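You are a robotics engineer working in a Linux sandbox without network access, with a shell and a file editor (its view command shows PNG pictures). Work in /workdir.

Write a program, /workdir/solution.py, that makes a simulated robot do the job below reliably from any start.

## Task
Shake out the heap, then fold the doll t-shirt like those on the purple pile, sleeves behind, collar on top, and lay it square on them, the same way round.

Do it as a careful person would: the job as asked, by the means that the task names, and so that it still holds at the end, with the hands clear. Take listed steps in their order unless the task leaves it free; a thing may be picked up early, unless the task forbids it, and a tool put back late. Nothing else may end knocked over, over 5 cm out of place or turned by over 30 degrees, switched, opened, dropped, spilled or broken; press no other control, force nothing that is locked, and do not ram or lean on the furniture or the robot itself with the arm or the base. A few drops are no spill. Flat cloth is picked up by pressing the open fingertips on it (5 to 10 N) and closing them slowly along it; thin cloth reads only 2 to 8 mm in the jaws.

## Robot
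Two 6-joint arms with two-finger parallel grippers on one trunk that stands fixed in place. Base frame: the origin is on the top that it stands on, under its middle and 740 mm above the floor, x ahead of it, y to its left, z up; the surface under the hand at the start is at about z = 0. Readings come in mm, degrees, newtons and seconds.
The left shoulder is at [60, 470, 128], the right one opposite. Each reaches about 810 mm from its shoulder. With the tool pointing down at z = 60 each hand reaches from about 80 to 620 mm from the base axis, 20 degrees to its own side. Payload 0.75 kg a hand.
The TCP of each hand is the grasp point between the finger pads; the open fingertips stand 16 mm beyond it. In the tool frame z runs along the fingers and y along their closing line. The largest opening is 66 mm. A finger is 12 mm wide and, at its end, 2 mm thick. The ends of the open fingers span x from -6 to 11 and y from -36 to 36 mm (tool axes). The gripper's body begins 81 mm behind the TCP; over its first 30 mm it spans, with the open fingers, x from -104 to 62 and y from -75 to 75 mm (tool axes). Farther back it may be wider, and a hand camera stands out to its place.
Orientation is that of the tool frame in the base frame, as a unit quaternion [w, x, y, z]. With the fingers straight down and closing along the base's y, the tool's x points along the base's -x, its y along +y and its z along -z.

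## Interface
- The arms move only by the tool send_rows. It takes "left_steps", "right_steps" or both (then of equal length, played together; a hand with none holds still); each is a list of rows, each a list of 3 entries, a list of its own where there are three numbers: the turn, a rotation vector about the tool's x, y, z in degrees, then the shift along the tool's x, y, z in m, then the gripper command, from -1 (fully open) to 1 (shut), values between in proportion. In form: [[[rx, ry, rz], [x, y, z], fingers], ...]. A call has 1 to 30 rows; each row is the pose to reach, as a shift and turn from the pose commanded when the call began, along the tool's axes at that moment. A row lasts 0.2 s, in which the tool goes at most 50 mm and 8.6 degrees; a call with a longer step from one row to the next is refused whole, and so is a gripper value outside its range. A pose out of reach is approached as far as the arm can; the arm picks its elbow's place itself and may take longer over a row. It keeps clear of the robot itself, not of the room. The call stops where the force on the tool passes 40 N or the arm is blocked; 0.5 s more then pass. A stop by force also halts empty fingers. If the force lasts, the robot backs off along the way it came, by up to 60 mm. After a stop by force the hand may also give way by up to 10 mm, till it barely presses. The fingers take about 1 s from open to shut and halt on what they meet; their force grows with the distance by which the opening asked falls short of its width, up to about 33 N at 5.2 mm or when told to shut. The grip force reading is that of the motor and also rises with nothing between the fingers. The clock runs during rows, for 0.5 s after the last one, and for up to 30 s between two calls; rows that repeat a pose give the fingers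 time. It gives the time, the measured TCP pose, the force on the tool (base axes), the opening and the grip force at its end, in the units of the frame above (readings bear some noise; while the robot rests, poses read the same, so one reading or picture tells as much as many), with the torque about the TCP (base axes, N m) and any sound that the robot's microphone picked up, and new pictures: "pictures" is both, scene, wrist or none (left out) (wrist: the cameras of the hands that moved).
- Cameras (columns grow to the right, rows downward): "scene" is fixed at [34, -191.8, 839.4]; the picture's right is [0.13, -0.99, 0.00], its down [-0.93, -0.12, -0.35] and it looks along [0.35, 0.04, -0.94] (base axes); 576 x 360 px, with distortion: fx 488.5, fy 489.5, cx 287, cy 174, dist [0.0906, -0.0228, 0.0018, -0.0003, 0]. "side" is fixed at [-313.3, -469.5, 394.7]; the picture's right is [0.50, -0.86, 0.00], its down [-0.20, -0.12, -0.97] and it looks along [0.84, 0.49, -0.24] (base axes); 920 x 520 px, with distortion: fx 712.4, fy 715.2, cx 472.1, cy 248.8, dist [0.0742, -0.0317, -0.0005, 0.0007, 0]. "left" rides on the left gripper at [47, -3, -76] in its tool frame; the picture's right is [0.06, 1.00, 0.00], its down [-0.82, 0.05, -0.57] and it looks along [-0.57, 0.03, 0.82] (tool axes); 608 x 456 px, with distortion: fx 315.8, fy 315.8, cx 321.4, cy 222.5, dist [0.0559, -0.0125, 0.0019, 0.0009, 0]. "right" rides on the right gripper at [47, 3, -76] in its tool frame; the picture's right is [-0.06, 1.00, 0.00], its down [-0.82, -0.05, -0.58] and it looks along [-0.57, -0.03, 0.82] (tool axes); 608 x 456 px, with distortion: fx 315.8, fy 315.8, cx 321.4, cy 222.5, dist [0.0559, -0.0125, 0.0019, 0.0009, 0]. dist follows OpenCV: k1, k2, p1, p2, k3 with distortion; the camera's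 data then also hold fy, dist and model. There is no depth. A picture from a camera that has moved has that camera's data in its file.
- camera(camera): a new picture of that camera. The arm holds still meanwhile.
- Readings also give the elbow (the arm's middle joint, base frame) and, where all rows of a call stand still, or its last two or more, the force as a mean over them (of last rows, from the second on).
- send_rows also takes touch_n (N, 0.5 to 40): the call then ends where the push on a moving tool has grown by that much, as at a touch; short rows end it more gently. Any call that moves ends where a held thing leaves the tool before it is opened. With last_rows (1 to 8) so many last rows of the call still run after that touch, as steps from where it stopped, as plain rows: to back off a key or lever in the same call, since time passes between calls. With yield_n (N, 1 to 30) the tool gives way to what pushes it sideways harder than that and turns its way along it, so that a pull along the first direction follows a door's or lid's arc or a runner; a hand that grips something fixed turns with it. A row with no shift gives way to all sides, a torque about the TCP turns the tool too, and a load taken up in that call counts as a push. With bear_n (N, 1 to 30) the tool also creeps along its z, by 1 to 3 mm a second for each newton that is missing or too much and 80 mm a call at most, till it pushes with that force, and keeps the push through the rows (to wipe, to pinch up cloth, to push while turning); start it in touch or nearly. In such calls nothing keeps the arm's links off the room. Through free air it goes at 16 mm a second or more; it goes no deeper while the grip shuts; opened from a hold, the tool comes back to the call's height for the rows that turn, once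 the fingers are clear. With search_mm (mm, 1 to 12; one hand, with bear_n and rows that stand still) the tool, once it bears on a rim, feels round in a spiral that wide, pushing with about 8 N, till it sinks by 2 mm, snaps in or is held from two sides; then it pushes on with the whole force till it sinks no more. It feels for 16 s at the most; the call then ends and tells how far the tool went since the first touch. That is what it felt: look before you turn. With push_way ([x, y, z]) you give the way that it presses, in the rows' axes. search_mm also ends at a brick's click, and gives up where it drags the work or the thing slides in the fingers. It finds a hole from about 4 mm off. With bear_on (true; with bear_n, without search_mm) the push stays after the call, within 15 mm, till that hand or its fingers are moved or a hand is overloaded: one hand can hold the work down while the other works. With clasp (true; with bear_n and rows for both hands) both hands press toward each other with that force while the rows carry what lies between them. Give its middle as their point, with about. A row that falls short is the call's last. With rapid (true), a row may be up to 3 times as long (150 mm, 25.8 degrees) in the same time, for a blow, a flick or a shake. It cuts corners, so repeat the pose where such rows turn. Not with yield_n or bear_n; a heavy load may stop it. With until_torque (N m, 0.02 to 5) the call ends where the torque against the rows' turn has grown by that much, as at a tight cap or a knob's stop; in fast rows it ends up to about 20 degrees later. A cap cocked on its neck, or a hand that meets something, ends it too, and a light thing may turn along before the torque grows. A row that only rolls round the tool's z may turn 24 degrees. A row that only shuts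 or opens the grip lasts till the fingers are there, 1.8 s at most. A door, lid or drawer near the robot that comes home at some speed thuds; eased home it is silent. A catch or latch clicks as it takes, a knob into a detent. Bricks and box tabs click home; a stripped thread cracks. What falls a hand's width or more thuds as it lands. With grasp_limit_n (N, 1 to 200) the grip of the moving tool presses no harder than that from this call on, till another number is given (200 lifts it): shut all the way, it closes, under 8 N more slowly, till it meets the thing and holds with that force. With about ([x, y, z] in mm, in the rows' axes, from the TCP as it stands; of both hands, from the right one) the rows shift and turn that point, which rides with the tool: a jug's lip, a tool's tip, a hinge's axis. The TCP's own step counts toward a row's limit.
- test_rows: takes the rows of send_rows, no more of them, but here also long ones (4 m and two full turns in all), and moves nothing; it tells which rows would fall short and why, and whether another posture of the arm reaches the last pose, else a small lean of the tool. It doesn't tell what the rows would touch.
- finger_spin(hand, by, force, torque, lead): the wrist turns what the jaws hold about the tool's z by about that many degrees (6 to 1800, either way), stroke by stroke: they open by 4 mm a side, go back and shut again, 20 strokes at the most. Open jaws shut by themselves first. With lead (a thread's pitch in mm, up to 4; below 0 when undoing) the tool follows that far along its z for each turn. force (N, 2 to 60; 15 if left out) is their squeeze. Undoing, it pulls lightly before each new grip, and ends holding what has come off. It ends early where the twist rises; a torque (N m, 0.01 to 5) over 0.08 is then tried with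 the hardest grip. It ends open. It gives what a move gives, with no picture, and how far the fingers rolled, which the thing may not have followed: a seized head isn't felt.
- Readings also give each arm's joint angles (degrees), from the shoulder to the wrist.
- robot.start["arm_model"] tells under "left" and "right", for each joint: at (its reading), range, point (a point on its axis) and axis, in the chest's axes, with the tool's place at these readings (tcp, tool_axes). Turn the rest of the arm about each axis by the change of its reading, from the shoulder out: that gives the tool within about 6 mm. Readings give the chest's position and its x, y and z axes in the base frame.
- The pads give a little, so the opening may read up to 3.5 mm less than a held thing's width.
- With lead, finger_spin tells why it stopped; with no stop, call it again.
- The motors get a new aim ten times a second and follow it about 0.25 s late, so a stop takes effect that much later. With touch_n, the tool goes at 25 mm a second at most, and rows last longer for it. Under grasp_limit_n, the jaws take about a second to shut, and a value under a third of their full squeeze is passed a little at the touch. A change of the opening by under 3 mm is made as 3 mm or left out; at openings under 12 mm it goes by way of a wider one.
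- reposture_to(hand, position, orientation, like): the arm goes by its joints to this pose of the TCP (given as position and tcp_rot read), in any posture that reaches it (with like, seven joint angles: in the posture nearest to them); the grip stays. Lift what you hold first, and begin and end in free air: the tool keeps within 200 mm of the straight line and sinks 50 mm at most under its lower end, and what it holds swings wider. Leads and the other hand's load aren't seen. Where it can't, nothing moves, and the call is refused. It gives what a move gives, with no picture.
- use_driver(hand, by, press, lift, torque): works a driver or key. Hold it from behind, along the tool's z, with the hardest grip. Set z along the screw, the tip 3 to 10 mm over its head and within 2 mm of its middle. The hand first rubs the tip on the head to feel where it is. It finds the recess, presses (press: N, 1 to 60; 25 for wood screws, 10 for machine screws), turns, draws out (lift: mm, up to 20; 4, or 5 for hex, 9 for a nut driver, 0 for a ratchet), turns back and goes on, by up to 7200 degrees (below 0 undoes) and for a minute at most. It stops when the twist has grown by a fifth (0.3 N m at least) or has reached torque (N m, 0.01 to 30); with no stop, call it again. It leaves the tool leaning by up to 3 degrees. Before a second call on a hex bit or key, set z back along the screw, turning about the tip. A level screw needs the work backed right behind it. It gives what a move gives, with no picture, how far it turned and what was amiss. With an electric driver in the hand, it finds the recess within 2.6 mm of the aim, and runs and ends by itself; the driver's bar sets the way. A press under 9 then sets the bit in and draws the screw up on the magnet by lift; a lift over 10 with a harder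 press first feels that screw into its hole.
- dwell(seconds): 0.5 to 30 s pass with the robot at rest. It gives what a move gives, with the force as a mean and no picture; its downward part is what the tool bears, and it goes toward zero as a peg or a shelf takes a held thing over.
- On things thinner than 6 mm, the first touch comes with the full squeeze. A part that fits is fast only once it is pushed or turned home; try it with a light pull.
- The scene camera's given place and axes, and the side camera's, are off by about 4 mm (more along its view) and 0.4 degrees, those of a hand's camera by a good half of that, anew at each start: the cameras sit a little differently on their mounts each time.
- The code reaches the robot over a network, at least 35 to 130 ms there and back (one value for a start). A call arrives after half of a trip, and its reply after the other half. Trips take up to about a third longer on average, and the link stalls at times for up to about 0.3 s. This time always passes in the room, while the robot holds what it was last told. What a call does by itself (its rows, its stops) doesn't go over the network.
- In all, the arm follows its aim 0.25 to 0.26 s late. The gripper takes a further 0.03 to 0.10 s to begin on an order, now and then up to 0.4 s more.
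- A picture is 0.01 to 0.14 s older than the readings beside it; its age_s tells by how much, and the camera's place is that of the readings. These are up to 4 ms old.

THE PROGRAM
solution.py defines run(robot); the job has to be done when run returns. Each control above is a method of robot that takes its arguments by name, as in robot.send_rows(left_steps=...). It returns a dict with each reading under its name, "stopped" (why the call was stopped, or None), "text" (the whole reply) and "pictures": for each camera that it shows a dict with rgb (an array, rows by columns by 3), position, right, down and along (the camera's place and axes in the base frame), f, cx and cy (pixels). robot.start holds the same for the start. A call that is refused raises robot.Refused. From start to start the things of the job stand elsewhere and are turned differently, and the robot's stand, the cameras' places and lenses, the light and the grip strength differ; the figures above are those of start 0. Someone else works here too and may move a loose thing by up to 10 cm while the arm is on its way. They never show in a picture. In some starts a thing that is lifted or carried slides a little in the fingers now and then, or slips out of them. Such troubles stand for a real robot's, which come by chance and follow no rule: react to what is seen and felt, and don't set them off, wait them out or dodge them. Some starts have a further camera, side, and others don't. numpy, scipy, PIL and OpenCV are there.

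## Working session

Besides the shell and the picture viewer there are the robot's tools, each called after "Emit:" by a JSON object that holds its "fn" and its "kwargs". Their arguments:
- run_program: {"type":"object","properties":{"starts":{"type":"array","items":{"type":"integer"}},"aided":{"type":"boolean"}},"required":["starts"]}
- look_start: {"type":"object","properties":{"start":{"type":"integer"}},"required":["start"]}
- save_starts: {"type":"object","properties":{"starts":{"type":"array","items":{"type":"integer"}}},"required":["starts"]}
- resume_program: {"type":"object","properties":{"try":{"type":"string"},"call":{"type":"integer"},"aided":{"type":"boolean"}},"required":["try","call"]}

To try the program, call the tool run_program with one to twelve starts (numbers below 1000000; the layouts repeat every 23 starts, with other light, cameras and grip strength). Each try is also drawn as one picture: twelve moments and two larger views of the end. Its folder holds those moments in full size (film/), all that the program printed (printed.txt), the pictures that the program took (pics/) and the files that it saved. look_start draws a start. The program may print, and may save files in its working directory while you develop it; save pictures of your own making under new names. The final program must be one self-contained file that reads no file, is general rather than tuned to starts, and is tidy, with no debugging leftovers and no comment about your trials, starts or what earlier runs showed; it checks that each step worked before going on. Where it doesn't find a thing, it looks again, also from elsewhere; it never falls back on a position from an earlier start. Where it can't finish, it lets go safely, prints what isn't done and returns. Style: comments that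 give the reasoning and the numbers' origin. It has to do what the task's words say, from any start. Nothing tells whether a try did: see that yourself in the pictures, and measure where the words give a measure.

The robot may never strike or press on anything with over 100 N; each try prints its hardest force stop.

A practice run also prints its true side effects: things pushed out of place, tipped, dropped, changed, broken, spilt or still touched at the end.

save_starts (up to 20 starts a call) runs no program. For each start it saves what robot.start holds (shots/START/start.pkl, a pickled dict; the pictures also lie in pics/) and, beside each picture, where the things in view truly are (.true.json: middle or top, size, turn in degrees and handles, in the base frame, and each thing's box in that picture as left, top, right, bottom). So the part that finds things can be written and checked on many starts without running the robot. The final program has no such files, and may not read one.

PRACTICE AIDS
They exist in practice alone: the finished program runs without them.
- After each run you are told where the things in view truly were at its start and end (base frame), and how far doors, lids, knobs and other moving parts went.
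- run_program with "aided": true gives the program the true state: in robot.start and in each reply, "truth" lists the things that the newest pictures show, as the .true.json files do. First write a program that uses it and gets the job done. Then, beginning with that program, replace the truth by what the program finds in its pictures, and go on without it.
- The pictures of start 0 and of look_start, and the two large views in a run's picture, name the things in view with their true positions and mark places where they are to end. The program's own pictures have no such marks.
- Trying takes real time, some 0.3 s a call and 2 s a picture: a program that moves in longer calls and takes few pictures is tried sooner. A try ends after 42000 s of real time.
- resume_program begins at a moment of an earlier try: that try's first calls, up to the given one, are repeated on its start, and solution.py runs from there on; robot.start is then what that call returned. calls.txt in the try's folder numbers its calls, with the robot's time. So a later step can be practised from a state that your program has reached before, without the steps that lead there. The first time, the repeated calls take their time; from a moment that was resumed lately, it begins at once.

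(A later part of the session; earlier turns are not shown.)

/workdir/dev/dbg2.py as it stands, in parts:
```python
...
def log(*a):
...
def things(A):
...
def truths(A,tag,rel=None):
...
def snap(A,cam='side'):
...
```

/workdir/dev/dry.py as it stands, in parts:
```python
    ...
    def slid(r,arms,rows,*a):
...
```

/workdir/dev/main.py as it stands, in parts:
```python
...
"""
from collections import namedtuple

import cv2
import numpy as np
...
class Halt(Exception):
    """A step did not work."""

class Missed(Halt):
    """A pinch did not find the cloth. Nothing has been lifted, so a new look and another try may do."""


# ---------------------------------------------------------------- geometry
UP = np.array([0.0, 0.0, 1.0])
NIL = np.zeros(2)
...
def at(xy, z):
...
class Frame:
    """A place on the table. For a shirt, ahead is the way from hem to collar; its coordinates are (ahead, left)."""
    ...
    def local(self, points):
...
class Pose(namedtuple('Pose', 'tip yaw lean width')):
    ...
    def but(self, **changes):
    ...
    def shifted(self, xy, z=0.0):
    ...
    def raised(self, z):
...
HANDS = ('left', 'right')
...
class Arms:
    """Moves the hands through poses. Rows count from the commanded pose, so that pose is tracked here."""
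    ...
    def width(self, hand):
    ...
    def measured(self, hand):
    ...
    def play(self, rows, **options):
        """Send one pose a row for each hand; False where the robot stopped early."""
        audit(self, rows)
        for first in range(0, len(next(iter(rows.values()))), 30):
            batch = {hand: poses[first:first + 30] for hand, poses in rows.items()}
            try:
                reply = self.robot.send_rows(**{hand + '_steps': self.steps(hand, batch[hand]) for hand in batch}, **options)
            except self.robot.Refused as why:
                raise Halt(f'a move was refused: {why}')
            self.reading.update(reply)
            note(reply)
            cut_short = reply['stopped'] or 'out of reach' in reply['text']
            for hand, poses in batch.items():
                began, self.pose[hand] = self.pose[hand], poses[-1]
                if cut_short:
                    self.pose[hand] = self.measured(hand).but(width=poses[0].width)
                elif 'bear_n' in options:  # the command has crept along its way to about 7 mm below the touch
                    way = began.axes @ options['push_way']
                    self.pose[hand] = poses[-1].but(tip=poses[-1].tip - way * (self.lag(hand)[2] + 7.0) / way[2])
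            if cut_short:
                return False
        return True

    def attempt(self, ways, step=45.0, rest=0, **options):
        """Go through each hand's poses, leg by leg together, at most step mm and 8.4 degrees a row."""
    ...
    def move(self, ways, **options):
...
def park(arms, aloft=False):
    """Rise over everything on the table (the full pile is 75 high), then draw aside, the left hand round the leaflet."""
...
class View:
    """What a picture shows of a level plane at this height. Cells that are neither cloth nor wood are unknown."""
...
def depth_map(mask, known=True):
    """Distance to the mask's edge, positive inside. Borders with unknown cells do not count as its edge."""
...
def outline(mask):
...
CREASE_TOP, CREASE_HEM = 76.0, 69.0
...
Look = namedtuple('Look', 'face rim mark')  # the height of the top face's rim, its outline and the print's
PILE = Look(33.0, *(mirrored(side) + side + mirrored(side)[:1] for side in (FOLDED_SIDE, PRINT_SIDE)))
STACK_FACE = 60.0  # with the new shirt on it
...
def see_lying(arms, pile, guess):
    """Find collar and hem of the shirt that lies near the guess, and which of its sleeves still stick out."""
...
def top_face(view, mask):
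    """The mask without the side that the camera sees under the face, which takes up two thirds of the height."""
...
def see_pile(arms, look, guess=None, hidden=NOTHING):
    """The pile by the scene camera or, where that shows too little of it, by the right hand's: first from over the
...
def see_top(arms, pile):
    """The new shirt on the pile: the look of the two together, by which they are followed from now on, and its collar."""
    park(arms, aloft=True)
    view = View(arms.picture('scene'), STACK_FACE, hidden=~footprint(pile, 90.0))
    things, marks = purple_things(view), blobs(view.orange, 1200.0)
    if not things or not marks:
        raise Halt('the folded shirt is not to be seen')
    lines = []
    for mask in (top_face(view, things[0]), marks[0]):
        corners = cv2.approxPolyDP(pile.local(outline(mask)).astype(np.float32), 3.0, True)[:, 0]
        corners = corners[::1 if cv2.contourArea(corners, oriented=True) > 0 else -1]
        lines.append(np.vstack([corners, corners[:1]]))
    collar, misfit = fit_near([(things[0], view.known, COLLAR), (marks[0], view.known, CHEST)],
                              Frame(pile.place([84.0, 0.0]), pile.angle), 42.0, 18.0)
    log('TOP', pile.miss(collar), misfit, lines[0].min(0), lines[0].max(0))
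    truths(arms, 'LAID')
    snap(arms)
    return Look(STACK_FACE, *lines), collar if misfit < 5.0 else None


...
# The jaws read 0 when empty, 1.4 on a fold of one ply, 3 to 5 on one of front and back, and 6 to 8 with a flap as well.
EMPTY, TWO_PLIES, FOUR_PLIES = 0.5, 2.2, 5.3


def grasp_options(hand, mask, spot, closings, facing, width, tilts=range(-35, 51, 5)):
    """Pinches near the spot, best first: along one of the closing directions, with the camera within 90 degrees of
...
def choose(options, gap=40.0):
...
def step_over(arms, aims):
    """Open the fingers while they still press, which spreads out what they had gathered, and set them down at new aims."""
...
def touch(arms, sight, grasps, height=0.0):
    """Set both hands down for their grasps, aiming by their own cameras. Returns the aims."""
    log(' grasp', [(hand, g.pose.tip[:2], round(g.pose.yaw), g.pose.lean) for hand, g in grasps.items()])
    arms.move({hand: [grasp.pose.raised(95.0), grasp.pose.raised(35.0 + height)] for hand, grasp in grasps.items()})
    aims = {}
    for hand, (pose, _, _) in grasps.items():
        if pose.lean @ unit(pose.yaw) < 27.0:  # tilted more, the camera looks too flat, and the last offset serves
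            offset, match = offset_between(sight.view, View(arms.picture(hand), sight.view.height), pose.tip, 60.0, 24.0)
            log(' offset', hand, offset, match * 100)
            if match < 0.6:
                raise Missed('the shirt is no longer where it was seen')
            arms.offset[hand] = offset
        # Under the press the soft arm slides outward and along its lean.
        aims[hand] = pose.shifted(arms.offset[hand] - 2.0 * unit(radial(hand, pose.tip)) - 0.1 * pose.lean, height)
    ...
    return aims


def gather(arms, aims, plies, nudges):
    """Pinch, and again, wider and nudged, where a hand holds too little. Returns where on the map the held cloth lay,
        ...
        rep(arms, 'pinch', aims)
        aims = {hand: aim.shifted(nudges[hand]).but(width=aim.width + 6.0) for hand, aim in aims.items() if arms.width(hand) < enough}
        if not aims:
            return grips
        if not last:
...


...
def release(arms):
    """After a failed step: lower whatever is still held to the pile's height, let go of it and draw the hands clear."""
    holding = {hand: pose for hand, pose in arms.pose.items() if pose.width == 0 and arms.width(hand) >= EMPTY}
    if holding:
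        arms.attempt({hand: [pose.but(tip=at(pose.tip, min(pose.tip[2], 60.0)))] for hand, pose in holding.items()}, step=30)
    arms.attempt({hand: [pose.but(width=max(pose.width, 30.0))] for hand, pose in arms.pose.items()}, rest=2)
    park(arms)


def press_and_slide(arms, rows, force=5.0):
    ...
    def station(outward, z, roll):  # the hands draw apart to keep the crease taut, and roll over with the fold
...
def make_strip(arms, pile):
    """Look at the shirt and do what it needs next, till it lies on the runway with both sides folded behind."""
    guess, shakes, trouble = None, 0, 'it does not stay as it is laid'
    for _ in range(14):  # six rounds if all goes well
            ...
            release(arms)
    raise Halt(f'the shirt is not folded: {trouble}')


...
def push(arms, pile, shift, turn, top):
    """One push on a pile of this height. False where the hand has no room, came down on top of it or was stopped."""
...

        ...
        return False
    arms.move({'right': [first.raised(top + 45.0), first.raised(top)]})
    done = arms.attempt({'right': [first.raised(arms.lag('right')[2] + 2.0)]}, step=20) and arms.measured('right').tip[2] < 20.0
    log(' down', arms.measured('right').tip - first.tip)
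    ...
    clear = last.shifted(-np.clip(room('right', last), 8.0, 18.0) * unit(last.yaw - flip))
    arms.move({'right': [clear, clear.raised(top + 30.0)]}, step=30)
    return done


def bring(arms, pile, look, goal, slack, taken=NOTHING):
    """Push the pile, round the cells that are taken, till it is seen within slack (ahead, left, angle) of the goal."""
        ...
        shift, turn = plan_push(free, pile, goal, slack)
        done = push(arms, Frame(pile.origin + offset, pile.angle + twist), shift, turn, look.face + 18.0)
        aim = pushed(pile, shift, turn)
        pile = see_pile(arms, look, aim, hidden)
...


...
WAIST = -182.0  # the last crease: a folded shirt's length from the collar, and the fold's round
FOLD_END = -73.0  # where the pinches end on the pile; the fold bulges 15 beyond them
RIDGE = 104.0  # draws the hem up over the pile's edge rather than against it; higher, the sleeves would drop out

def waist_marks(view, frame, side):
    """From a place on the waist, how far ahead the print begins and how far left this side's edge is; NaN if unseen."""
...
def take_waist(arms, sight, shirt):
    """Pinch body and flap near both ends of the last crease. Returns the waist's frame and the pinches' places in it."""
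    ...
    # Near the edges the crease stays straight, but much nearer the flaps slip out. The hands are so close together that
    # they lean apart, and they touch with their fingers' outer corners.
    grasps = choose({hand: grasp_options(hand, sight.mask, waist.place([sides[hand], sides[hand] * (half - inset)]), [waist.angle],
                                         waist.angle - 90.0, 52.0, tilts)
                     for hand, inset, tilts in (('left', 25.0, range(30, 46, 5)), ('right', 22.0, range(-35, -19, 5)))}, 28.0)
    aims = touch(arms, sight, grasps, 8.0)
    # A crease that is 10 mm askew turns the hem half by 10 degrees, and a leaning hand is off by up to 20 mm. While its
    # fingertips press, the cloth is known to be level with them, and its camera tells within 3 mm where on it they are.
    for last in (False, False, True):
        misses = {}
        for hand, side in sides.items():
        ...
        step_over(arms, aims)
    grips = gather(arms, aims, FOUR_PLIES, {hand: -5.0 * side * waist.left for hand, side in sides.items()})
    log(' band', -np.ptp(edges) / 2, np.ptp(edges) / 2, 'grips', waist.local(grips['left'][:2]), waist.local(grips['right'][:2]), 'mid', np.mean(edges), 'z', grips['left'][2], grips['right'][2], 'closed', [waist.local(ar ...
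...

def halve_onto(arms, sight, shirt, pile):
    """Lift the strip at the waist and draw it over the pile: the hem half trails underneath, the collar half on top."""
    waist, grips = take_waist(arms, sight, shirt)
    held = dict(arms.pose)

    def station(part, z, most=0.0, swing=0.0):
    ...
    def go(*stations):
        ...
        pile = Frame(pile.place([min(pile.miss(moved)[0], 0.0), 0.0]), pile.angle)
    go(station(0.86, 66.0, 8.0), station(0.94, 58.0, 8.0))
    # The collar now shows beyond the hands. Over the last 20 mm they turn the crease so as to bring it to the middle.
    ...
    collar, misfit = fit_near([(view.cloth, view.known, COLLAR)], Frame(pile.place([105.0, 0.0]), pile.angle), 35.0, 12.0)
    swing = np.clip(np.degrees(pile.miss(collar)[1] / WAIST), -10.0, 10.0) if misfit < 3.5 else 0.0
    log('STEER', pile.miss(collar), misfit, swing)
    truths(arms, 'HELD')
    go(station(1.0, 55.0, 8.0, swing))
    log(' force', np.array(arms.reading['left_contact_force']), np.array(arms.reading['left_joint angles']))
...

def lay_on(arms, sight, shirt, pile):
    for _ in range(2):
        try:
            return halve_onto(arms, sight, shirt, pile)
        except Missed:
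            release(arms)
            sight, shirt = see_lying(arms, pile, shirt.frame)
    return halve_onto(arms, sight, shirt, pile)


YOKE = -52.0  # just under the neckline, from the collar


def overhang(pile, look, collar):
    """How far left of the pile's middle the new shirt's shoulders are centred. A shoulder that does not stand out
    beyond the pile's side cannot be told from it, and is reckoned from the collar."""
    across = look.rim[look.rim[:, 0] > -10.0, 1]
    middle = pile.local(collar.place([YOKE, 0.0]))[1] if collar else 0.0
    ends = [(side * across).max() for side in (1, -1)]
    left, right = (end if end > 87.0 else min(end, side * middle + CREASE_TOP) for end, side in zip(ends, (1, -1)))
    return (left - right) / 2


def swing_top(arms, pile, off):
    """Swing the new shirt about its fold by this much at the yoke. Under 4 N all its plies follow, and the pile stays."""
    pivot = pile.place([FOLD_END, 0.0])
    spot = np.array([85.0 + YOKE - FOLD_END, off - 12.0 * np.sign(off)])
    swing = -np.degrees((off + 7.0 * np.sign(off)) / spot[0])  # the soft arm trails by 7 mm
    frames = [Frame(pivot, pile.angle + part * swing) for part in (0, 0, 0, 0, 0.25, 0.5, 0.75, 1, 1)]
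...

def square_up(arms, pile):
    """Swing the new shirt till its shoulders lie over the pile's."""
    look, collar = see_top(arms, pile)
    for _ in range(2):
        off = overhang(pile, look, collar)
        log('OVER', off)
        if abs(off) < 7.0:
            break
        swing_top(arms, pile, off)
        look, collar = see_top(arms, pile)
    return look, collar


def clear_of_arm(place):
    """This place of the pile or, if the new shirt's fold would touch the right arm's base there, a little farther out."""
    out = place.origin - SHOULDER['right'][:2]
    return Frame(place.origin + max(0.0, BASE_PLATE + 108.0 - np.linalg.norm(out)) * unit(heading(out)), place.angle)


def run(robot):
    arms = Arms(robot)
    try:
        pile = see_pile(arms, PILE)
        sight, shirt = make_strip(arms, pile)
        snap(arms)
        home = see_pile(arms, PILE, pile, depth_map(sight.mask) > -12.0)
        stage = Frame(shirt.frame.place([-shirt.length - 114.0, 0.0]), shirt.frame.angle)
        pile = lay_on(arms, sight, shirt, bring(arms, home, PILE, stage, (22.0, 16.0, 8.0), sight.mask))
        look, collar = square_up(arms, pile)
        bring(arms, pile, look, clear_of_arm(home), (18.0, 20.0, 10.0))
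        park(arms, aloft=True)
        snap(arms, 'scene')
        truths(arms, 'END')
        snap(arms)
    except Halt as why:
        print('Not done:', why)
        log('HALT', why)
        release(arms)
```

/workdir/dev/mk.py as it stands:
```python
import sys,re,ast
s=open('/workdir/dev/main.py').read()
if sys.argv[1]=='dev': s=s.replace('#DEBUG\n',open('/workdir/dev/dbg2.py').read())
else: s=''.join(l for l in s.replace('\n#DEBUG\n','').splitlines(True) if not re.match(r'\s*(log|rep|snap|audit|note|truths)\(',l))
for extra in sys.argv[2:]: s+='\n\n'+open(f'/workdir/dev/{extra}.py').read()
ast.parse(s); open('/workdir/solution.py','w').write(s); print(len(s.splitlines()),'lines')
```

```bash
cd /workdir && python3 dev/flare.py 038 039 && for s in 13 14 16 17 21 22 23 24 154 155 158; do echo "== $s"; grep -E "^(VAR| band|MID|  true rel|STEER|TOP|OVER)" runs/039_start$s/log.txt | awk '/band/{f=1} f' | cut -c1-170 | head -9; done
```

```text
102  strip [151, 139, 146] fold w 139 at (-85,-15) 1deg | sh 106 -93 neck (84,-19) | hem +60 21 a 59 61 | top 71 w 7.8 7.8
104  strip [147, 148, 153] fold w 135 at (-82,-6) 8deg | sh 98 -43 neck (83,23) | hem +31 10 a 49 66 | top 75 w 6.8 4.0
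107  strip [156, 142, 137] fold w 130 at (-85,-2) -3deg | sh 70 -88 neck (81,-13) | hem +26 -5 a 61 49 | top 79 w 6.5 6.0
126  strip [145, 134, 149] fold w 142 at (-84,-8) 0deg | sh 72 -78 neck (89,-11) | hem +20 -24 a 52 56 | top 73 w 7.3 7.6
127  strip [151, 140, 132] fold w 115 at (-99,-10) 5deg | sh 99 -51 neck (72,23) | hem +24 -35 a 48 44 | top 75 w 7.2 5.5
133  strip [160, 147, 151] fold w 138 at (-91,-12) 7deg | sh 103 -87 neck (83,13) | hem +46 31 a 33 55 | top 73 w 6.1 5.3
135  strip [158, 146, 143] fold w 129 at (-106,3) -2deg | sh 77 -95 neck (68,1) | hem +12 -9 a 46 41 | top 69 w 7.5 7.5
142  strip [165, 151, 152] fold w 137 at (-87,-3) 5deg | sh 99 -88 neck (81,17) | hem +25 3 a 55 56 | top 69 w 6.6 6.6
145  strip [148, 129, 140] fold w 122 at (-113,-7) 7deg | sh 87 -60 neck (62,12) | hem +30 10 a 21 35 | top 75 w 5.3 6.8
149  strip [153, 136, 143] fold w 128 at (-90,4) -2deg | sh 77 -91 neck (75,-5) | hem +13 -4 a 59 45 | top 77 w 6.9 8.1
150  strip [151, 141, 143] fold w 131 at (-91,-10) 6deg | sh 93 -61 neck (79,10) | hem +48 -0 a 49 57 | top 74 w 6.9 6.9
151  strip [152, 147, 141] fold w 121 at (-95,0) -2deg | sh 78 -94 neck (76,-6) | hem +22 -18 a 41 34 | top 74 w 4.4 6.8
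13 72.0 strip [148, 136, 138] fold w 121 at (-75,-12) 7deg | sh 85 -65 neck (83,5) | hem +47 22 a 47 57 | top 81 w 3.4 5.5
14 72.0 strip [151, 146, 146] fold w 139 at (-102,-1) -10deg | sh 44 -103 neck (63,-24) | hem +-3 -16 a 50 34 | top 70 w 4.8 6.1
154 72.0 strip [142, 134, 136] fold w 136 at (-102,-5) -4deg | sh 54 -85 neck (56,-21) | hem +18 -5 a 38 34 | top 74 w 7.0 8.4
155 84.0 strip [151, 144, 145] fold w 145 at (-95,-4) -3deg | sh 75 -82 neck (70,-2) | hem +13 -9 a 55 45 | top 71 w 5.0 6.3
158 84.0 strip [142, 134, 137] fold w 129 at (-91,-6) 1deg | sh 83 -60 neck (79,7) | hem +25 2 a 54 54 | top 71 w 6.8 6.6
16 72.0 strip [134, 137, 145] fold w 128 at (-97,-14) -4deg | sh 57 -85 neck (72,-20) | hem +0 -2 a 53 46 | top 74 w 5.3 5.9
17 84.0 strip [160, 144, 139] fold w 141 at (-84,1) -4deg | sh 96 -96 neck (78,-2) | hem +23 -9 a 56 56 | top 79 w 4.6 6.0
21 84.0 strip [147, 133, 136] fold w 121 at (-87,2) -9deg | sh 48 -102 neck (81,-30) | hem +3 -15 a 57 48 | top 75 w 7.0 8.0
22 72.0 strip [148, 156, 150] fold w 157 at (-95,13) -7deg | sh 70 -111 neck (67,-7) | hem +-3 -17 a 56 45 | top 69 w 7.2 7.5
23 72.0 strip [156, 147, 147] fold w 146 at (-99,-4) 1deg | sh 79 -78 neck (72,4) | hem +33 -1 a 46 44 | top 68 w 6.1 7.2
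24 84.0 strip [156, 148, 149] fold w 142 at (-95,-5) -3deg | sh 73 -83 neck (68,-9) | hem +17 1 a 52 45 | top 73 w 4.8 7.2
== 13
 band -67.4 67.4 grips [-1 32] [  3 -46] mid -4.9 z 12.0 -0.5 closed [([-4, 30]), ([  5, -43])]
MID [-1 -3 -1] 2.7
  true rel [([-3, -7,  1]), ([ 4, -8,  1])]
STEER [110 -24  -2] 3.1 7.4
TOP [92  2  7] 4.3 [-91 -70] [95 92]
OVER 10.9
TOP [ 93 -15   1] 4.2 [-90 -79] [89 92]
OVER 6.5
  true rel [([ 0, -8, -2]), ([ 8, -4,  2])]
== 14
 band -72.1 72.1 grips [ 4 49] [ -3 -51] mid -3.4 z 9.3 7.1 closed [([ 5, 45]), ([  1, -48])]
MID [-6  0 -2] 2.0
  true rel [([-14,   0,  -1]), ([-5, -4,  1])]
STEER [ 97 -37  -4] 3.9 0.0
TOP [ 86 -19  -7] 2.1 [-100 -102] [88 80]
OVER -19.5
TOP [88  2  0] 2.0 [-100  -90] [88 80]
OVER -5.7
  true rel [([-19,  -3,  -2]), ([-21,  -9,   1])]
== 16
 band -67.6 67.6 grips [-0 44] [  1 -45] mid -0.6 z 8.4 7.6 closed [([-4, 39]), ([  3, -43])]
MID [-1 -1 -2] 2.2
  true rel [([-4, -8, -1]), ([ 1, -9, -1])]
STEER [104 -13   3] 4.2 0.0
TOP [ 83 -22  -3] 4.2 [-115  -94] [81 80]
OVER -18.3
TOP [84  1  5] 3.3 [-114  -79] [86 80]
OVER -3.6
  true rel [([-24,  -9,  -1]), ([-24, -18,   0])]
== 17
 band -71.5 71.5 grips [ 1 41] [ -1 -48] mid -1.8 z 9.4 3.0 closed [([-4, 37]), ([  1, -48])]
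MID [ 0 -0  0] 2.2
  true rel [([2, 1, 2]), ([ 5, -0,  2])]
STEER [100 -20   0] 2.9 6.2
TOP [82  7  8] 3.0 [-95 -90] [84 92]
OVER 0.9
  true rel [([-8,  1,  0]), ([ 6, -5,  4])]
== 21
 band -66.2 66.2 grips [-2 47] [ -2 -45] mid 0.6 z 15.0 8.8 closed [([-5, 42]), ([ -0, -43])]
MID [-4 -4 -2] 2.1
  true rel [([-5,  5,  0]), ([1, 3, 2])]
STEER [108 -35  -9] 3.6 0.0
TOP [ 91 -19  -2] 4.3 [ -98 -101] [87 73]
OVER -21.2
TOP [96 -2  3] 4.4 [-98 -81] [89 86]
OVER -5.1
  true rel [([-14,   4,  -5]), ([ 1, -5,  1])]
== 22
 band -77.6 77.6 grips [-2 53] [  3 -55] mid -10.9 z 4.8 4.4 closed [([ 3, 50]), ([  5, -53])]
MID [-1 -1 -1] 2.1
  true rel [([-4, 12,  1]), ([-0,  9,  1])]
STEER [100   9  -1] 3.4 -2.7
TOP [78 10  1] 2.0 [-100 -103] [77 83]
OVER -10.0
TOP [79 12  1] 2.3 [-99 -97] [79 84]
OVER -6.9
  true rel [([-9,  9,  1])]
== 23
 band -73.3 73.3 grips [ 2 46] [ -0 -52] mid 0.7 z 4.0 6.8 closed [([ 2, 43]), ([  1, -51])]
MID [-3 -4 -5] 2.4
  true rel [([-2, -1,  1]), ([ 9, -1,  2])]
STEER [103   4  -1] 3.5 0.0
TOP [79  4  1] 2.2 [-104  -83] [78 95]
OVER 10.6
TOP [ 77 -15  -5] 2.4 [-106  -96] [79 90]
OVER -2.7
  true rel [([0, 3, 2]), ([12,  1,  0])]
== 24
 band -74.1 74.1 grips [ 4 49] [ -0 -50] mid -1.5 z 7.2 0.8 closed [([ 0, 45]), ([  2, -48])]
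MID [-1 -2 -2] 2.3
  true rel [([-3, -0,  1]), ([ 1, -0,  0])]
STEER [ 94 -28  -1] 4.1 0.0
TOP [80 -4  1] 3.2 [-107  -90] [77 88]
OVER -1.1
  true rel [([-22,  -2,   2]), ([-24,  -9,   7])]
== 154
 band -66.5 66.5 grips [-1 44] [ -1 -44] mid 1.8 z 7.3 9.0 closed [([-6, 41]), ([  1, -44])]
MID [-6 -2 -5] 2.2
  true rel [([-9,  1, -1]), ([ 0, -2,  0])]
STEER [ 89 -26  -8] 4.6 0.0
TOP [81 17 12] 5.8 [-138  -88] [69 79]
OVER -6.4
  true rel [([-41,   3,  -3]), ([-40,  -3,   0])]
  true rel [([-40,   2,  -3]), ([-41,  -3,   0])]
== 155
 band -71.2 71.2 grips [ 3 49] [ -2 -50] mid -0.6 z 10.4 3.2 closed [([ 3, 45]), ([  0, -49])]
MID [1 1 2] 2.7
  true rel [([-7,  0,  0]), ([-3, -3,  1])]
STEER [101  -4   1] 3.3 1.3
TOP [83  1  1] 2.4 [-109  -85] [81 79]
OVER -0.1
  true rel [([-29,  -4,  -6]), ([ -3, -12,  -4])]
== 158
 band -66.3 66.3 grips [ 4 40] [  1 -50] mid -4.3 z 6.6 2.7 closed [([ 8, 36]), ([  3, -49])]
MID [-5 -3 -1] 2.1
  true rel [([ 1, -4,  1]), ([ 9, -4,  1])]
STEER [106   2   3] 3.5 0.0
TOP [85  4  4] 2.2 [-96 -75] [86 81]
OVER 1.0
  true rel [([-4,  2,  2]), ([14, -3,  3])]
  true rel [([-3,  1,  2]), ([-4, -1,  3])]
```

```bash
cd /workdir && tail -12 runs/039_start18/log.txt | cut -c1-200; tail -9 runs/039_start18/calls.txt | cut -c1-260; cat runs/039_start18/printed.txt | tail -5 | cut -c1-300; grep -n "go(station\|carry(arms, together(station(0" dev/main_038.py; grep -l "broke the call" runs/*/log.txt runs/*/printed.txt runs/*/calls.txt 2>/dev/null
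```

```text
   tilt 10.0 flip 0.0
PILE [ 270 -192] 30.0 4.7 0.9
  off [ 7 -8  2] with [-5  1] 1.2
BROUGHT 1.4 [18 -8  2] 197.3
 grasp [('left', ([480, -20]), -62, ([ 14, -26])), ('right', ([ 524, -106]), -62, ([-12,  22]))]
 offset right [-18   6] 97.2
   NEAR 17.9 [468 -19  -3] [504 -97  18]
 gauge left at [12 42] offset [-14  14] was [-3 11] 3.7
 gauge right at [  1 -49] offset [-15   9] was [-13  14] 8.8
 gauge left at [-0 43] offset [-12  20] was [-14  14] 3.3
 gauge right at [  1 -49] offset [-14   9] was [-15   9] 8.8
HALT a move was refused: the controller broke the call off; the robot may have moved
98 209.0 s send_rows
99 209.7 s send_rows
100 210.5 s send_rows
101 212.9 s send_rows
102 215.2 s send_rows
103 215.3 s camera
104 215.4 s camera
105 235.3 s send_rows
106 239.9 s send_rows
Not done: a move was refused: the controller broke the call off; the robot may have moved
1043:    carry(arms, together(station(0.04, 50.0)), step=22)
1044:    go(station(0.22, 0.8 * RIDGE))
1045:    go(station(0.45, RIDGE))
1047:    go(station(0.75, RIDGE))
1058:    go(station(0.86, 0.8 * RIDGE, 8.0), station(0.94, 60.0, 8.0))
1059:    go(station(1.0, 55.0, 8.0))
runs/039_start18/log.txt
runs/014_start0/printed.txt
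runs/014_start11/printed.txt
runs/014_start6/printed.txt
runs/014_start8/printed.txt
runs/039_start18/printed.txt
```

```bash
cd /workdir && cat dev/topv.py && cat dev/widths.py | head -40 && sed -n 1,60p dev/dry.py
```

```text
"""topv.py run starts res cols [first|last|both|all] : the packet after laying / squaring, in the pile's axes"""
import sys,glob,re
sys.path.insert(0,'/workdir/dev')
from geo import *; from mont import mont
from fake import S
run=sys.argv[1]; res=float(sys.argv[3]); cols=int(sys.argv[4]); mode=sys.argv[5]; ims=[];lab=[]
for s in sys.argv[2].split(','):
    d=f'/workdir/runs/{run}_start{s}'; sc=sorted(glob.glob(d+'/pics/*_scene.png'))
    L=open(d+'/log.txt').read().split('\n'); k=[i for i,l in enumerate(L) if l.startswith('TOP')]
    if not k: continue
    n=sum(1 for l in L[k[0]:] if l.startswith('  plan')); i=len(sc)-1-n-(1 if any(l.startswith('END') for l in L) else 0)
    m=[j for j,l in enumerate(L) if l.startswith('MID')][-1]; j=max(j for j in range(m) if L[j].startswith('PILE'))
    p=[float(x) for x in re.findall(r'-?\d+\.?\d*',L[j])]; F=S['Frame'](p[:2],p[2]); idx=list(range(i-len(k)+1,i+1))
    for q in {'first':idx[:1],'last':idx[-1:],'both':[idx[0],idx[-1]],'all':idx}[mode]:
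        pic=load_pic(sc[q]); a,b=np.meshgrid(np.arange(118,-118,-res),np.arange(120,-120,-res),indexing='ij')
        uv=project(pic,np.dstack([F.place(np.stack([a,b],-1)),np.full(a.shape,54.)])).astype(np.float32)
        im=cv2.remap(pic['rgb'],uv[...,0],uv[...,1],cv2.INTER_CUBIC)[:,:,::-1]; im=(255*(im/255.)**.7).astype(np.uint8).copy()
        for y in (-81,81): im[::5,int((120-y)/res)]=(0,255,0)
        for x in (-89,89): im[int((118-x)/res),::5]=(0,255,0)
        ims.append(im); lab.append(s)
cv2.imwrite('/workdir/view/a.png',mont(ims,cols,1,lab))
"""widths.py run : strip edges along its length at each look with both sides folded; picture in view/a.png"""
import sys,glob,re
sys.path.insert(0,'/workdir/dev')
from geo import *; from mont import mont
from fake import S
F=S['Frame']; n=lambda s:[float(x) for x in re.findall(r'-?\d+\.?\d*',s)]; ims=[];lab=[]
for d in sorted(glob.glob(f'/workdir/runs/{sys.argv[1]}_start*')):
    L=open(d+'/log.txt').read().split('\n'); sc=sorted(glob.glob(d+'/pics/*_scene.png')); out=''
    ks=[i for i,l in enumerate(L) if l.startswith('lying')][-2:]
    for k in ks:
        ly=n(L[k]); sh=F(ly[:2],ly[8]); pic=load_pic(sc[sum(1 for l in L[:k+1] if l.startswith(('LOOK','PILE')))])
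        v=S['View'](pic,5.); loc=sh.local(S['GRID']); m=v.cloth&(np.abs(loc[...,1])<125)&(loc[...,0]<20)&(loc[...,0]>-350); e=sh.local(S['outline'](S['blobs'](m,3000)[0]))
        w=[np.ptp(e[np.abs(e[:,0]-a)<6,1])+2 if (np.abs(e[:,0]-a)<6).any() else 0 for a in (-32,-80,-130,-182,-240,-310)]
        oc=[l for l in L[:k] if l.startswith('LOOK')][-1]
        if ' oc ' in oc:
            oc=sh.local(np.array(eval(oc[oc.index('oc')+3:oc.index(' neck')]))[:,:2]).round().astype(int)
            out+=f' | {np.round(w).astype(int)} hem {oc[:2,1]} slv {oc[2:].tolist()}'
        a,b=np.meshgrid(np.arange(20,-360,-1.2),np.arange(110,-110,-1.2),indexing='ij')
        uv=project(pic,np.dstack([sh.place(np.stack([a,b],-1)),np.full(a.shape,5.)])).astype(np.float32)
        im=cv2.remap(pic['rgb'],uv[...,0],uv[...,1],cv2.INTER_CUBIC)[:,:,::-1]; im=(255*(im/255.)**.7).astype(np.uint8).copy()
        for y in (-75,75): im[::5,int((110-y)/1.2)]=(0,255,0)
        ims.append(im); lab.append(d.split('start')[1])
    print(d.split('start')[1],out)
cv2.imwrite('/workdir/view/a.png',mont(ims,8,1,lab))
"""dry.py n...: kinematic dry run of main.py with stubbed perception"""
import sys,time,io; sys.path.insert(0,'/workdir/dev')
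from fake import *
F=S['Frame']; G=S['GRID']; real=dict(S)
def go(n,seed=0):
    S.update(real); rng=np.random.default_rng(n+1000*seed); buf=io.StringIO(); S['_LOG']=buf
    P=S['PILES'][n%23]; W=dict(pile=F(P[:2],P[2]),stage='heap',f=F((345+rng.normal(0,6),98+rng.normal(0,6)),75+rng.normal(0,3)),L=338)
    def poly():
        st=W['stage']
        if st in('pleat','flat'): return [(a if a>-200 else -W['L'],b) for a,b in FULL]
        strip=[(-9,18),(0,41),(-22,78),(-338,75)]
        return S['mirrored'](half if st=='x' else strip)+(half if st=='one' else strip)
    class V:
        def __init__(s,mask,h):
            s.cloth=s.purple=mask; s.wood=~mask; s.known=s.inside=np.ones_like(mask); s.orange=mask; s.height=h; s.camera=np.array([34,-190,840.])
    def see_shirt(arms,pile,spots=(),height=5.):
        if W['stage']=='heap':
            S['park'](arms); v=S['View'](arms.picture('scene'),3.,hidden=S['footprint'](pile,20.)); return S['Sight'](v,S['purple_things'](v)[0])
        S['park'](arms); m=shape(W['f'],poly()); return S['Sight'](V(m,height),m)
    def after(name,fn):
        def w(*a,**k):
            r=real[name](*a,**k); fn(r,*a); return r
        S[name]=w
    after('shake_out',lambda *a:W.update(stage='pleat',L=240))
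    after('smooth',lambda *a:W.update(stage='flat',L=334))
    after('tuck',lambda r,arms,sight,shirt:W.update(stage='one' if len(shirt.open_sides)==2 else 'two'))
    def slid(r,arms,rows,*a):
        if W['stage']=='two': R=S['RUNWAY']; W['f']=F(R.origin+rng.normal(0,6,2),R.angle+rng.normal(0,2))
    after('press_and_slide',slid)
    def pushed(r,arms,pile,shift,turn,top): r=S['pushed'](pile,shift,turn); W['pile']=F(r.origin+rng.normal(0,3,2),r.angle+rng.normal(0,2))
    after('push',pushed)
    def see_pile(arms,look,guess=None,hidden=None):
        S['park'](arms,aloft=True); return W['pile']
    S['waist_marks']=lambda view,waist,side: real['waist_marks'](view,waist,side)*[0,1] if isinstance(view,V) else np.array([0,side*75.-W['f'].local(waist.origin)[1]])+rng.normal(0,4,2)
    S.update(see_top=lambda arms,pile:(S['park'](arms,aloft=True),(S['PILE']._replace(face=60.,rim=np.array(S['PILE'].rim)),F(pile.place([88,rng.normal(0,14)]),pile.angle)))[1],see_shirt=see_shirt,see_pile=see_pile,offset_between=lambda *a:(rng.normal(0,4,2),1.0))
    r=Fake(n); t=time.process_time(); S['run'](r)
    return r.t,time.process_time()-t,buf.getvalue()
if __name__=='__main__':
    for n in map(int,sys.argv[2:]):
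        t,c,L=go(n); print('==',n,round(t),'s cpu',round(c))
        print(L if sys.argv[1]=='v' else '\n'.join(l for l in L.split('\n') if any(k in l for k in('NEAR','ROOM','STRAIN','ROLL','HALT','BROUGHT',' roll','plan'))))
```

```bash
cd /workdir && for s in 0 11 6 8; do grep -B3 -A1 "broke the call" runs/014_start$s/printed.txt | cut -c1-220 | tail -6; tail -4 runs/014_start$s/calls.txt; done; ls runs/039_start18 runs/039_start18/pics | tail -40
```

```text
           ~~~~~~~~~~~~^^
Refused: the controller broke the call off; the robot may have moved
3 6.5 s send_rows
4 6.6 s camera
5 6.8 s camera
6 7.8 s send_rows
           ~~~~~~~~~~~~^^
Refused: the controller broke the call off; the robot may have moved
3 6.8 s send_rows
4 6.9 s camera
5 7.1 s camera
6 8.0 s send_rows
           ~~~~~~~~~~~~^^
Refused: the controller broke the call off; the robot may have moved
3 6.0 s send_rows
4 6.1 s camera
5 6.2 s camera
6 7.0 s send_rows
           ~~~~~~~~~~~~^^
Refused: the controller broke the call off; the robot may have moved
3 6.1 s send_rows
4 6.1 s camera
5 6.2 s camera
6 7.2 s send_rows
028_scene.json
028_scene.png
030_left.json
030_left.png
031_right.json
031_right.png
045_scene.json
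045_scene.png
047_left.json
047_left.png
048_right.json
048_right.png
062_scene.json
062_scene.png
067_scene.json
067_scene.png
068_side.json
068_side.png
070_scene.json
070_scene.png
078_scene.json
078_scene.png
089_scene.json
089_scene.png
096_scene.json
096_scene.png
103_scene.json
103_scene.png
110_scene.json
110_scene.png
112_right.json
112_right.png
117_left.json
117_left.png
118_right.json
118_right.png
125_left.json
125_left.png
126_right.json
126_right.png
```

```bash
cd /workdir && for d in runs/039_start*; do echo -n "${d##*start}: "; for h in left right; do grep " gauge $h" $d/log.txt | sed -E 's/.* at (\[[^]]*\]).*/\1/' | tr -d '\n'; echo -n " | "; done; grep -A3 -E "^ gauge right" $d/log.txt | grep pinch | sed -E 's/.*l \[.*w=([0-9.]+) \| r .*w=([0-9.]+)/\1 \2/' | tr '\n' ';' | cut -c1-60; echo; done
```

```text
13: [-4 37][-0 42] | [  1 -47][  3 -46] | 3.8 5.6;pinch t=206.7 | l [459 -43  11] e=[-7 -1  7] w=3.4;p

14: [16 44][-4 45][ 4 49] | [ -1 -51][ -0 -51][ -3 -51] | 6.1 6.1;

154: [16 43][-1 44] | [  3 -44][ -1 -44] | 7.5 8.7;

155: [-0 46][ 3 49] | [  4 -48][ -2 -50] | 7.6 6.5;

158: [ 4 40] | [  1 -50] | 7.3 6.8;

16: [ 8 43][-0 44] | [  0 -45][  1 -45] | 5.6 5.9;

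17: [-6 45][ 4 46][-0 45] | [ -1 -50][  4 -47][ -1 -48] | 4.1 6.1;pinch t=202.8 | l [471 -37   9] e=[-7 -1  7] w=8.0;

18: [12 42][-0 43] | [  1 -49][  1 -49] | 
21: [-8 45][-4 47][-2 47] | [ -3 -47][ -2 -46][ -2 -45] | 7.4 8.3;

22: [ 8 49][-2 53] | [ -1 -59][  3 -55] | 7.8 7.5;

23: [ 8 43][ 2 46] | [ -1 -51][ -0 -52] | 6.7 7.5;

24: [ 8 48][ 4 49] | [  5 -52][ -0 -50] | 6.4 7.2;
```

```bash
cd /workdir && python3 - <<'E'
s=open('dev/main.py').read()
def sub(a,b,n=1):
    global s
    assert s.count(a)==n,(s.count(a),a)
    s=s.replace(a,b)
sub("from collections import namedtuple\n","from collections import namedtuple\nfrom contextlib import suppress\n")
sub('''class Missed(Halt):
    """A pinch did not find the cloth. Nothing has been lifted, so a new look and another try may do."""


''','')
s=s.replace('raise Missed(','raise Halt(')
sub('''            except self.robot.Refused as why:
                raise Halt(f'a move was refused: {why}')
''','''            except self.robot.Refused as why:  # the hands may have moved all the same, so they are read anew
                reply = dict(self.robot.dwell(seconds=0.5), stopped=f'refused, {why}')
''')
sub('''EMPTY, TWO_PLIES, FOUR_PLIES = 0.5, 2.2, 5.3
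''','''EMPTY, TWO_PLIES, FOUR_PLIES, NOT_SHUT = 0.5, 2.2, 5.3, 16.0
''')
sub('''        aims = {hand: aim.shifted(nudges[hand]).but(width=aim.width + 6.0) for hand, aim in aims.items() if arms.width(hand) < enough}
''','''        aims = {hand: aim.shifted(nudges[hand]).but(width=aim.width + 6.0)
                for hand, aim in aims.items() if not enough <= arms.width(hand) < NOT_SHUT}
''')
sub('''    if holding:
        arms.attempt({hand: [pose.but(tip=at(pose.tip, min(pose.tip[2], 60.0)))] for hand, pose in holding.items()}, step=30)
    arms.attempt({hand: [pose.but(width=max(pose.width, 30.0))] for hand, pose in arms.pose.items()}, rest=2)
    park(arms)
''','''    if holding:
        arms.attempt({hand: [pose.but(tip=at(pose.tip, min(pose.tip[2], 60.0)))] for hand, pose in holding.items()}, step=30)
    arms.attempt({hand: [pose.but(width=max(pose.width, 30.0))] for hand, pose in arms.pose.items()}, rest=2)
    with suppress(Halt):
        park(arms)
''')
# see_top: re-centre
sub('''    """The new shirt on the pile: the look of the two together, by which they are followed from now on, and its collar."""''',
'''    """The pile with the new shirt on it: its frame, the look by which it is followed from now on, and the top collar."""''')
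sub('''    lines = []
    for mask in (top_face(view, things[0]), marks[0]):
''','''    face, lines = top_face(view, things[0]), []
    # The folds end about 98 behind the middle as this view has them; if they end farther back, the pile has slid.
    pile = Frame(pile.place([min(0.0, pile.local(outline(face))[:, 0].min() + 98.0), 0.0]), pile.angle)
    for mask in (face, marks[0]):
''')
sub('''                              Frame(pile.place([84.0, 0.0]), pile.angle), 42.0, 18.0)
    log('TOP', pile.miss(collar), misfit, lines[0].min(0), lines[0].max(0))''','''                              Frame(pile.place([94.0, 0.0]), pile.angle), 42.0, 18.0)
    log('TOP', pile.miss(collar), misfit, lines[0].min(0), lines[0].max(0), 'in', pile.origin, pile.angle)''')
sub("    return Look(STACK_FACE, *lines), collar if misfit < 5.0 else None\n","    return pile, Look(STACK_FACE, *lines), collar if misfit < 5.0 else None\n")
# bring: survive a stopped approach
sub('''        done = push(arms, Frame(pile.origin + offset, pile.angle + twist), shift, turn, look.face + 18.0)
''','''        done = push(arms, Frame(pile.origin + offset, pile.angle + twist), shift, turn, look.face + 18.0)
''')
sub('''    arms.move({'right': [first.raised(top + 45.0), first.raised(top)]})
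    done = arms''','''    if not arms.attempt({'right': [first.raised(top + 45.0), first.raised(top)]}):
        return False
    done = arms''')
sub('''    arms.move({'right': [clear, clear.raised(top + 30.0)]}, step=30)
    return done
''','''    return arms.attempt({'right': [clear, clear.raised(top + 30.0)]}, step=30) and done
''')
sub("RIDGE = 104.0  # draws the hem up over the pile's edge rather than against it; higher, the sleeves would drop out",
    "# At this height the hands bear enough of the cloth that it does not drag the pile along, yet hardly any of it hangs\n# free, which would let its side folds spring open.\nRIDGE = 90.0")
sub('''    # they lean apart, and they touch with their fingers' outer corners.
    grasps = choose({hand: grasp_options(hand, sight.mask, waist.place([sides[hand], sides[hand] * (half - inset)]), [waist.angle],
                                         waist.angle - 90.0, 52.0, tilts)
                     for hand, inset, tilts in (('left', 25.0, range(30, 46, 5)), ('right', 22.0, range(-35, -19, 5)))}, 28.0)
''','''    # they lean apart. They then touch with their fingers' outer corners, and gather the cloth 3 mm off their middles.
    spots = {hand: waist.place(sides[hand] * np.array([3.3, half - inset])) for hand, inset in zip(HANDS, (28.0, 22.0))}
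    grasps = choose({hand: grasp_options(hand, sight.mask, spots[hand], [waist.angle], waist.angle - 90.0, 52.0, tilts)
                     for hand, tilts in zip(HANDS, (range(30, 46, 5), range(-35, -19, 5)))}, 28.0)
''')
a=s.index("    for last in (False, False, True):\n        misses = {}"); b=s.index("    grips = gather(arms, aims, FOUR_PLIES")
s=s[:a]+'''    unsure = dict(aims)
    for tries_left in (3, 2, 1, 0):
        for hand in list(unsure):
            picture, tip, side = arms.picture(hand), arms.measured(hand).tip, sides[hand]
            place = waist_marks(sight.view, waist, side) - waist_marks(View(picture, tip[2]), Frame(tip[:2], waist.angle), side)
            miss = waist.local(spots[hand]) - place
            log(' gauge', hand, 'at', place, 'offset', waist.local(tip[:2]) - place, 'was', Frame(NIL, waist.angle).local(arms.offset[hand]), tip[2])
            if not np.linalg.norm(miss) < 45.0:
                raise Halt('the shirt is no longer where it was seen')
            arms.offset[hand] = tip[:2] - waist.place(place)
            if tries_left and (np.abs(miss) > (2.5, 5.0)).any():  # the joints' play adds to each correction
                aims[hand] = unsure[hand] = aims[hand].shifted(0.85 * (spots[hand] - waist.place(place)))
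            else:
                del unsure[hand]
        if unsure:
            step_over(arms, unsure)
'''+s[b:]
sub('''def halve_onto(arms, sight, shirt, pile):
    """Lift the strip at the waist and draw it over the pile: the hem half trails underneath, the collar half on top."""
    waist, grips = take_waist(arms, sight, shirt)
    held''','''def halve_onto(arms, waist, grips, pile):
    """Lift the strip at the waist and draw it over the pile: the hem half trails underneath, the collar half on top.
    Returns where the pile then lies."""
    held''')
sub("go(station(0.86, 66.0, 8.0), station(0.94, 58.0, 8.0))","go(station(0.86, 80.0, 8.0), station(0.94, 66.0, 8.0))")
sub("swing = np.clip(np.degrees(pile.miss(collar)[1] / WAIST), -10.0, 10.0) if misfit < 3.5 else 0.0","swing = np.clip(0.8 * np.degrees(pile.miss(collar)[1] / WAIST), -8.0, 8.0) if misfit < 5.0 else 0.0")
sub("go(station(1.0, 55.0, 8.0, swing))","go(station(1.0, 56.0, 8.0, swing))")
a=s.index("def lay_on("); b=s.index("YOKE = ")
s=s[:a]+'''def lay_on(arms, sight, shirt, pile):
    """Halve the strip onto the pile. As long as nothing has been lifted, a pinch that fails is tried again."""
    for _ in range(3):
        try:
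            waist, grips = take_waist(arms, sight, shirt)
        except Halt as why:
            log('TROUBLE', why)
            trouble = why
            release(arms)
            sight, shirt = see_lying(arms, pile, shirt.frame)
        else:
            return halve_onto(arms, waist, grips, pile)
    raise trouble


'''+s[b:]
a=s.index("def overhang("); b=s.index("def swing_top(")
s=s[:a]+'''def overhang(pile, look, collar):
    """How far left of the pile's middle the new shirt's shoulders are centred. A shoulder that does not stand out
    beyond the pile's side cannot be told from it, and is reckoned from the collar. What stands out may also be the hem,
    so the outline counts only as far as the collar bears it out."""
    if collar is None:
        return 0.0
    across = look.rim[look.rim[:, 0] > -10.0, 1]
    middle = pile.local(collar.place([YOKE, 0.0]))[1]
    ends = [(side * across).max() for side in (1, -1)]
    left, right = (end if end > 87.0 else min(end, side * middle + CREASE_TOP) for end, side in zip(ends, (1, -1)))
    return np.median([0.0, (left - right) / 2, 1.5 * middle])


'''+s[b:]
sub('''    """Swing the new shirt about its fold by this much at the yoke. Under 4 N all its plies follow, and the pile stays."""''',
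    '''    """Swing the collar half about the fold by this much at the yoke. Under 4 N its sleeves follow, and the pile stays."""''')
sub("swing = -np.degrees((off + 7.0 * np.sign(off)) / spot[0])  # the soft arm trails by 7 mm","swing = -np.degrees((off + 5.0 * np.sign(off)) / spot[0])  # the soft arm trails by 5 mm")
a=s.index("def square_up("); b=s.index("def clear_of_arm(")
s=s[:a]+'''def square_up(arms, pile):
    """Swing the new shirt till its shoulders lie over the pile's. Returns the last look at it."""
    pile, look, collar = see_top(arms, pile)
    for _ in range(2):
        off = overhang(pile, look, collar)
        log('OVER', off)
        if abs(off) < 7.0:
            break
        swing_top(arms, pile, off)
        pile, look, collar = see_top(arms, pile)
    return pile, look, collar


def flaws(pile, look, collar):
    """What is seen to be amiss with the laid shirt, by the task's 25 mm and the pile's shirts of 178 by 163."""
    if collar is None:
        return ['the collar is not seen to lie flat on top']
    ahead, left, _ = pile.miss(collar)
    checks = {'the collar is off the middle': abs(left) > 25.0,
              "the collar is not at the pile's edge": abs(ahead - 84.0) > 25.0,
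              'the shirt overhangs the pile': (np.abs(look.rim) > np.array([89.0, 81.5]) + 25.0).any()}
    return [flaw for flaw, found in checks.items() if found]


'''+s[b:]
a=s.index("def run(robot):")
s=s[:a]+'''def run(robot):
    arms, amiss = Arms(robot), []
    undone = 'the shirt is not folded'
    try:
        pile = see_pile(arms, PILE)
        sight, shirt = make_strip(arms, pile)
        snap(arms)
        home = see_pile(arms, PILE, pile, depth_map(sight.mask) > -12.0)
        undone = 'the shirt is not laid square on the pile, and the pile is out of its place'
        # The pile's collar end comes to lie 25 behind the hem.
        stage = Frame(shirt.frame.place([-shirt.length - 114.0, 0.0]), shirt.frame.angle)
        pile = lay_on(arms, sight, shirt, bring(arms, home, PILE, stage, (22.0, 16.0, 8.0), sight.mask))
        pile, look, collar = square_up(arms, pile)
        amiss, undone = flaws(pile, look, collar), 'the pile is not back in its place'
        bring(arms, pile, look, clear_of_arm(home), (18.0, 20.0, 10.0))
        park(arms, aloft=True)
        snap(arms, 'scene')
        truths(arms, 'END')
        snap(arms)
    except Halt as why:
        amiss.append(f'{undone}, as {why}')
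        log('HALT', why)
        release(arms)
    print('Not done: ' + '; '.join(amiss) if amiss else 'The shirt lies folded on the pile.')
'''
sub("    raise Halt(f'the shirt is not folded: {trouble}')","    raise Halt(trouble)")
sub("guess, shakes, trouble = None, 0, 'it does not stay as it is laid'","guess, shakes, trouble = None, 0, 'it does not stay as it is laid'")
open('dev/main.py','w').write(s)
d=open('dev/dry.py').read()
d=d.replace("(S['park'](arms,aloft=True),(S['PILE']._replace","(S['park'](arms,aloft=True),(pile,S['PILE']._replace")
open('dev/dry.py','w').write(d)
E
grep -n "Missed" dev/main.py; python3 dev/mk.py dev && python3 dev/dry.py v 3 | tail -42 | cut -c1-170; cat dev/dryall.sh
```

```text
1214 lines
 offset right [6 2] 100.0
 gauge left at [ 2 56] offset [-1 -3] was [-2 -0] 2.0
 gauge right at [ -2 -68] offset [ 3 10] was [ 7 -1] 2.0
   NEAR 16.7 [473 -22  -5] [ 512 -109   18]
 gauge left at [ 1 50] offset [ 1 -3] was [-1 -3] 2.0
 gauge right at [ -4 -46] offset [ 4 -2] was [ 3 10] 2.0
   NEAR 13.3 [473 -22  -5] [ 512 -109   25]
 gauge right at [  1 -61] offset [-0  6] was [ 4 -2] 2.0
   NEAR 13.1 [473 -22  -5] [ 510 -113   34]
   NEAR 15.9 [473 -22  -5] [ 510 -113   26]
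   NEAR 19.5 [473 -22  -5] [ 510 -113   18]
   NEAR 19.5 [473 -22  -5] [ 510 -113   18]
 gauge right at [ -2 -53] offset [-1  2] was [-0  6] 2.0
pinch t=167.0 | l [475 -21   2] e=[0 0 7] w=6 | r [ 512 -112    2] e=[0 0 7] w=6
 band -77.0 77.0 grips [ 1 50] [ -2 -53] mid -3.8 z 2.0 2.0 closed [([ 3, 50]), ([ -0, -53])]
  at [(([ 0, -0,  0]), 6), (([0, 0, 0]), 6)]
  at [(([0, 0, 0]), 6), (([0, 0, 0]), 6)]
  at [(([0, 0, 0]), 6), (([ 0, -0,  0]), 6)]
MID [55  6 -6] 4.0
  at [(([-0,  0,  0]), 6), (([-0, -0,  0]), 6)]
STEER [ 88 -12  12] 10.0 0.0
  at [(([-0,  0,  0]), 6), (([-0, -0,  0]), 6)]
 force [-0 -0  0] [-0 -4  0 99  0 85 -0]
dragged t=175.0 | l [ 157 -166   52] e=[0 0 0] w=6 | r [ 199 -266   52] e=[0 0 0] w=6
 roll [8, 8] ends [([-72,  55]), ([-75, -58])]
OVER 6.7
  plan 544.0 [(3, 132, -27), (3, 136, 10)]
 down [-0 -0  2]
  e [-0 -0  7] 0.9
  e [-0 -0  2] 0.9
  e [-0 -0  1] 0.9
   tilt 10.0 flip 180.0
  off [-10   5  -2] with [-2  2] 0.0
  plan 332.0 [(3, 143, 14)]
 down [-0 -0  2]
  e [-0 -0  7] 0.9
  e [-0 -0  2] 0.9
  e [-0 -0  1] 0.9
   tilt 10.0 flip 180.0
  off [-4  0  3] with [-1 -2] 1.2
BROUGHT 1.0 [-8 -0  5] 210.0

seq 0 22 | xargs -P 2 -n 12 python3 /workdir/dev/dry.py q 2>&1 | awk '/^==/{printf "\n%s %s:",$2,$3;next}{printf "|%s",$0}' | sed -E 's/ +/ /g; s/plan [0-9.]+ //g; s/, /,/g; s/ends \[[^|]*//; s/BROUGHT[^|]*/B/g; s/(\([0-9],[0-9-]+,[0-9-]+\)),\([^]]*\]/\1/g; s/[][]//g; s/\| /|/g' | cut -c1-260
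```

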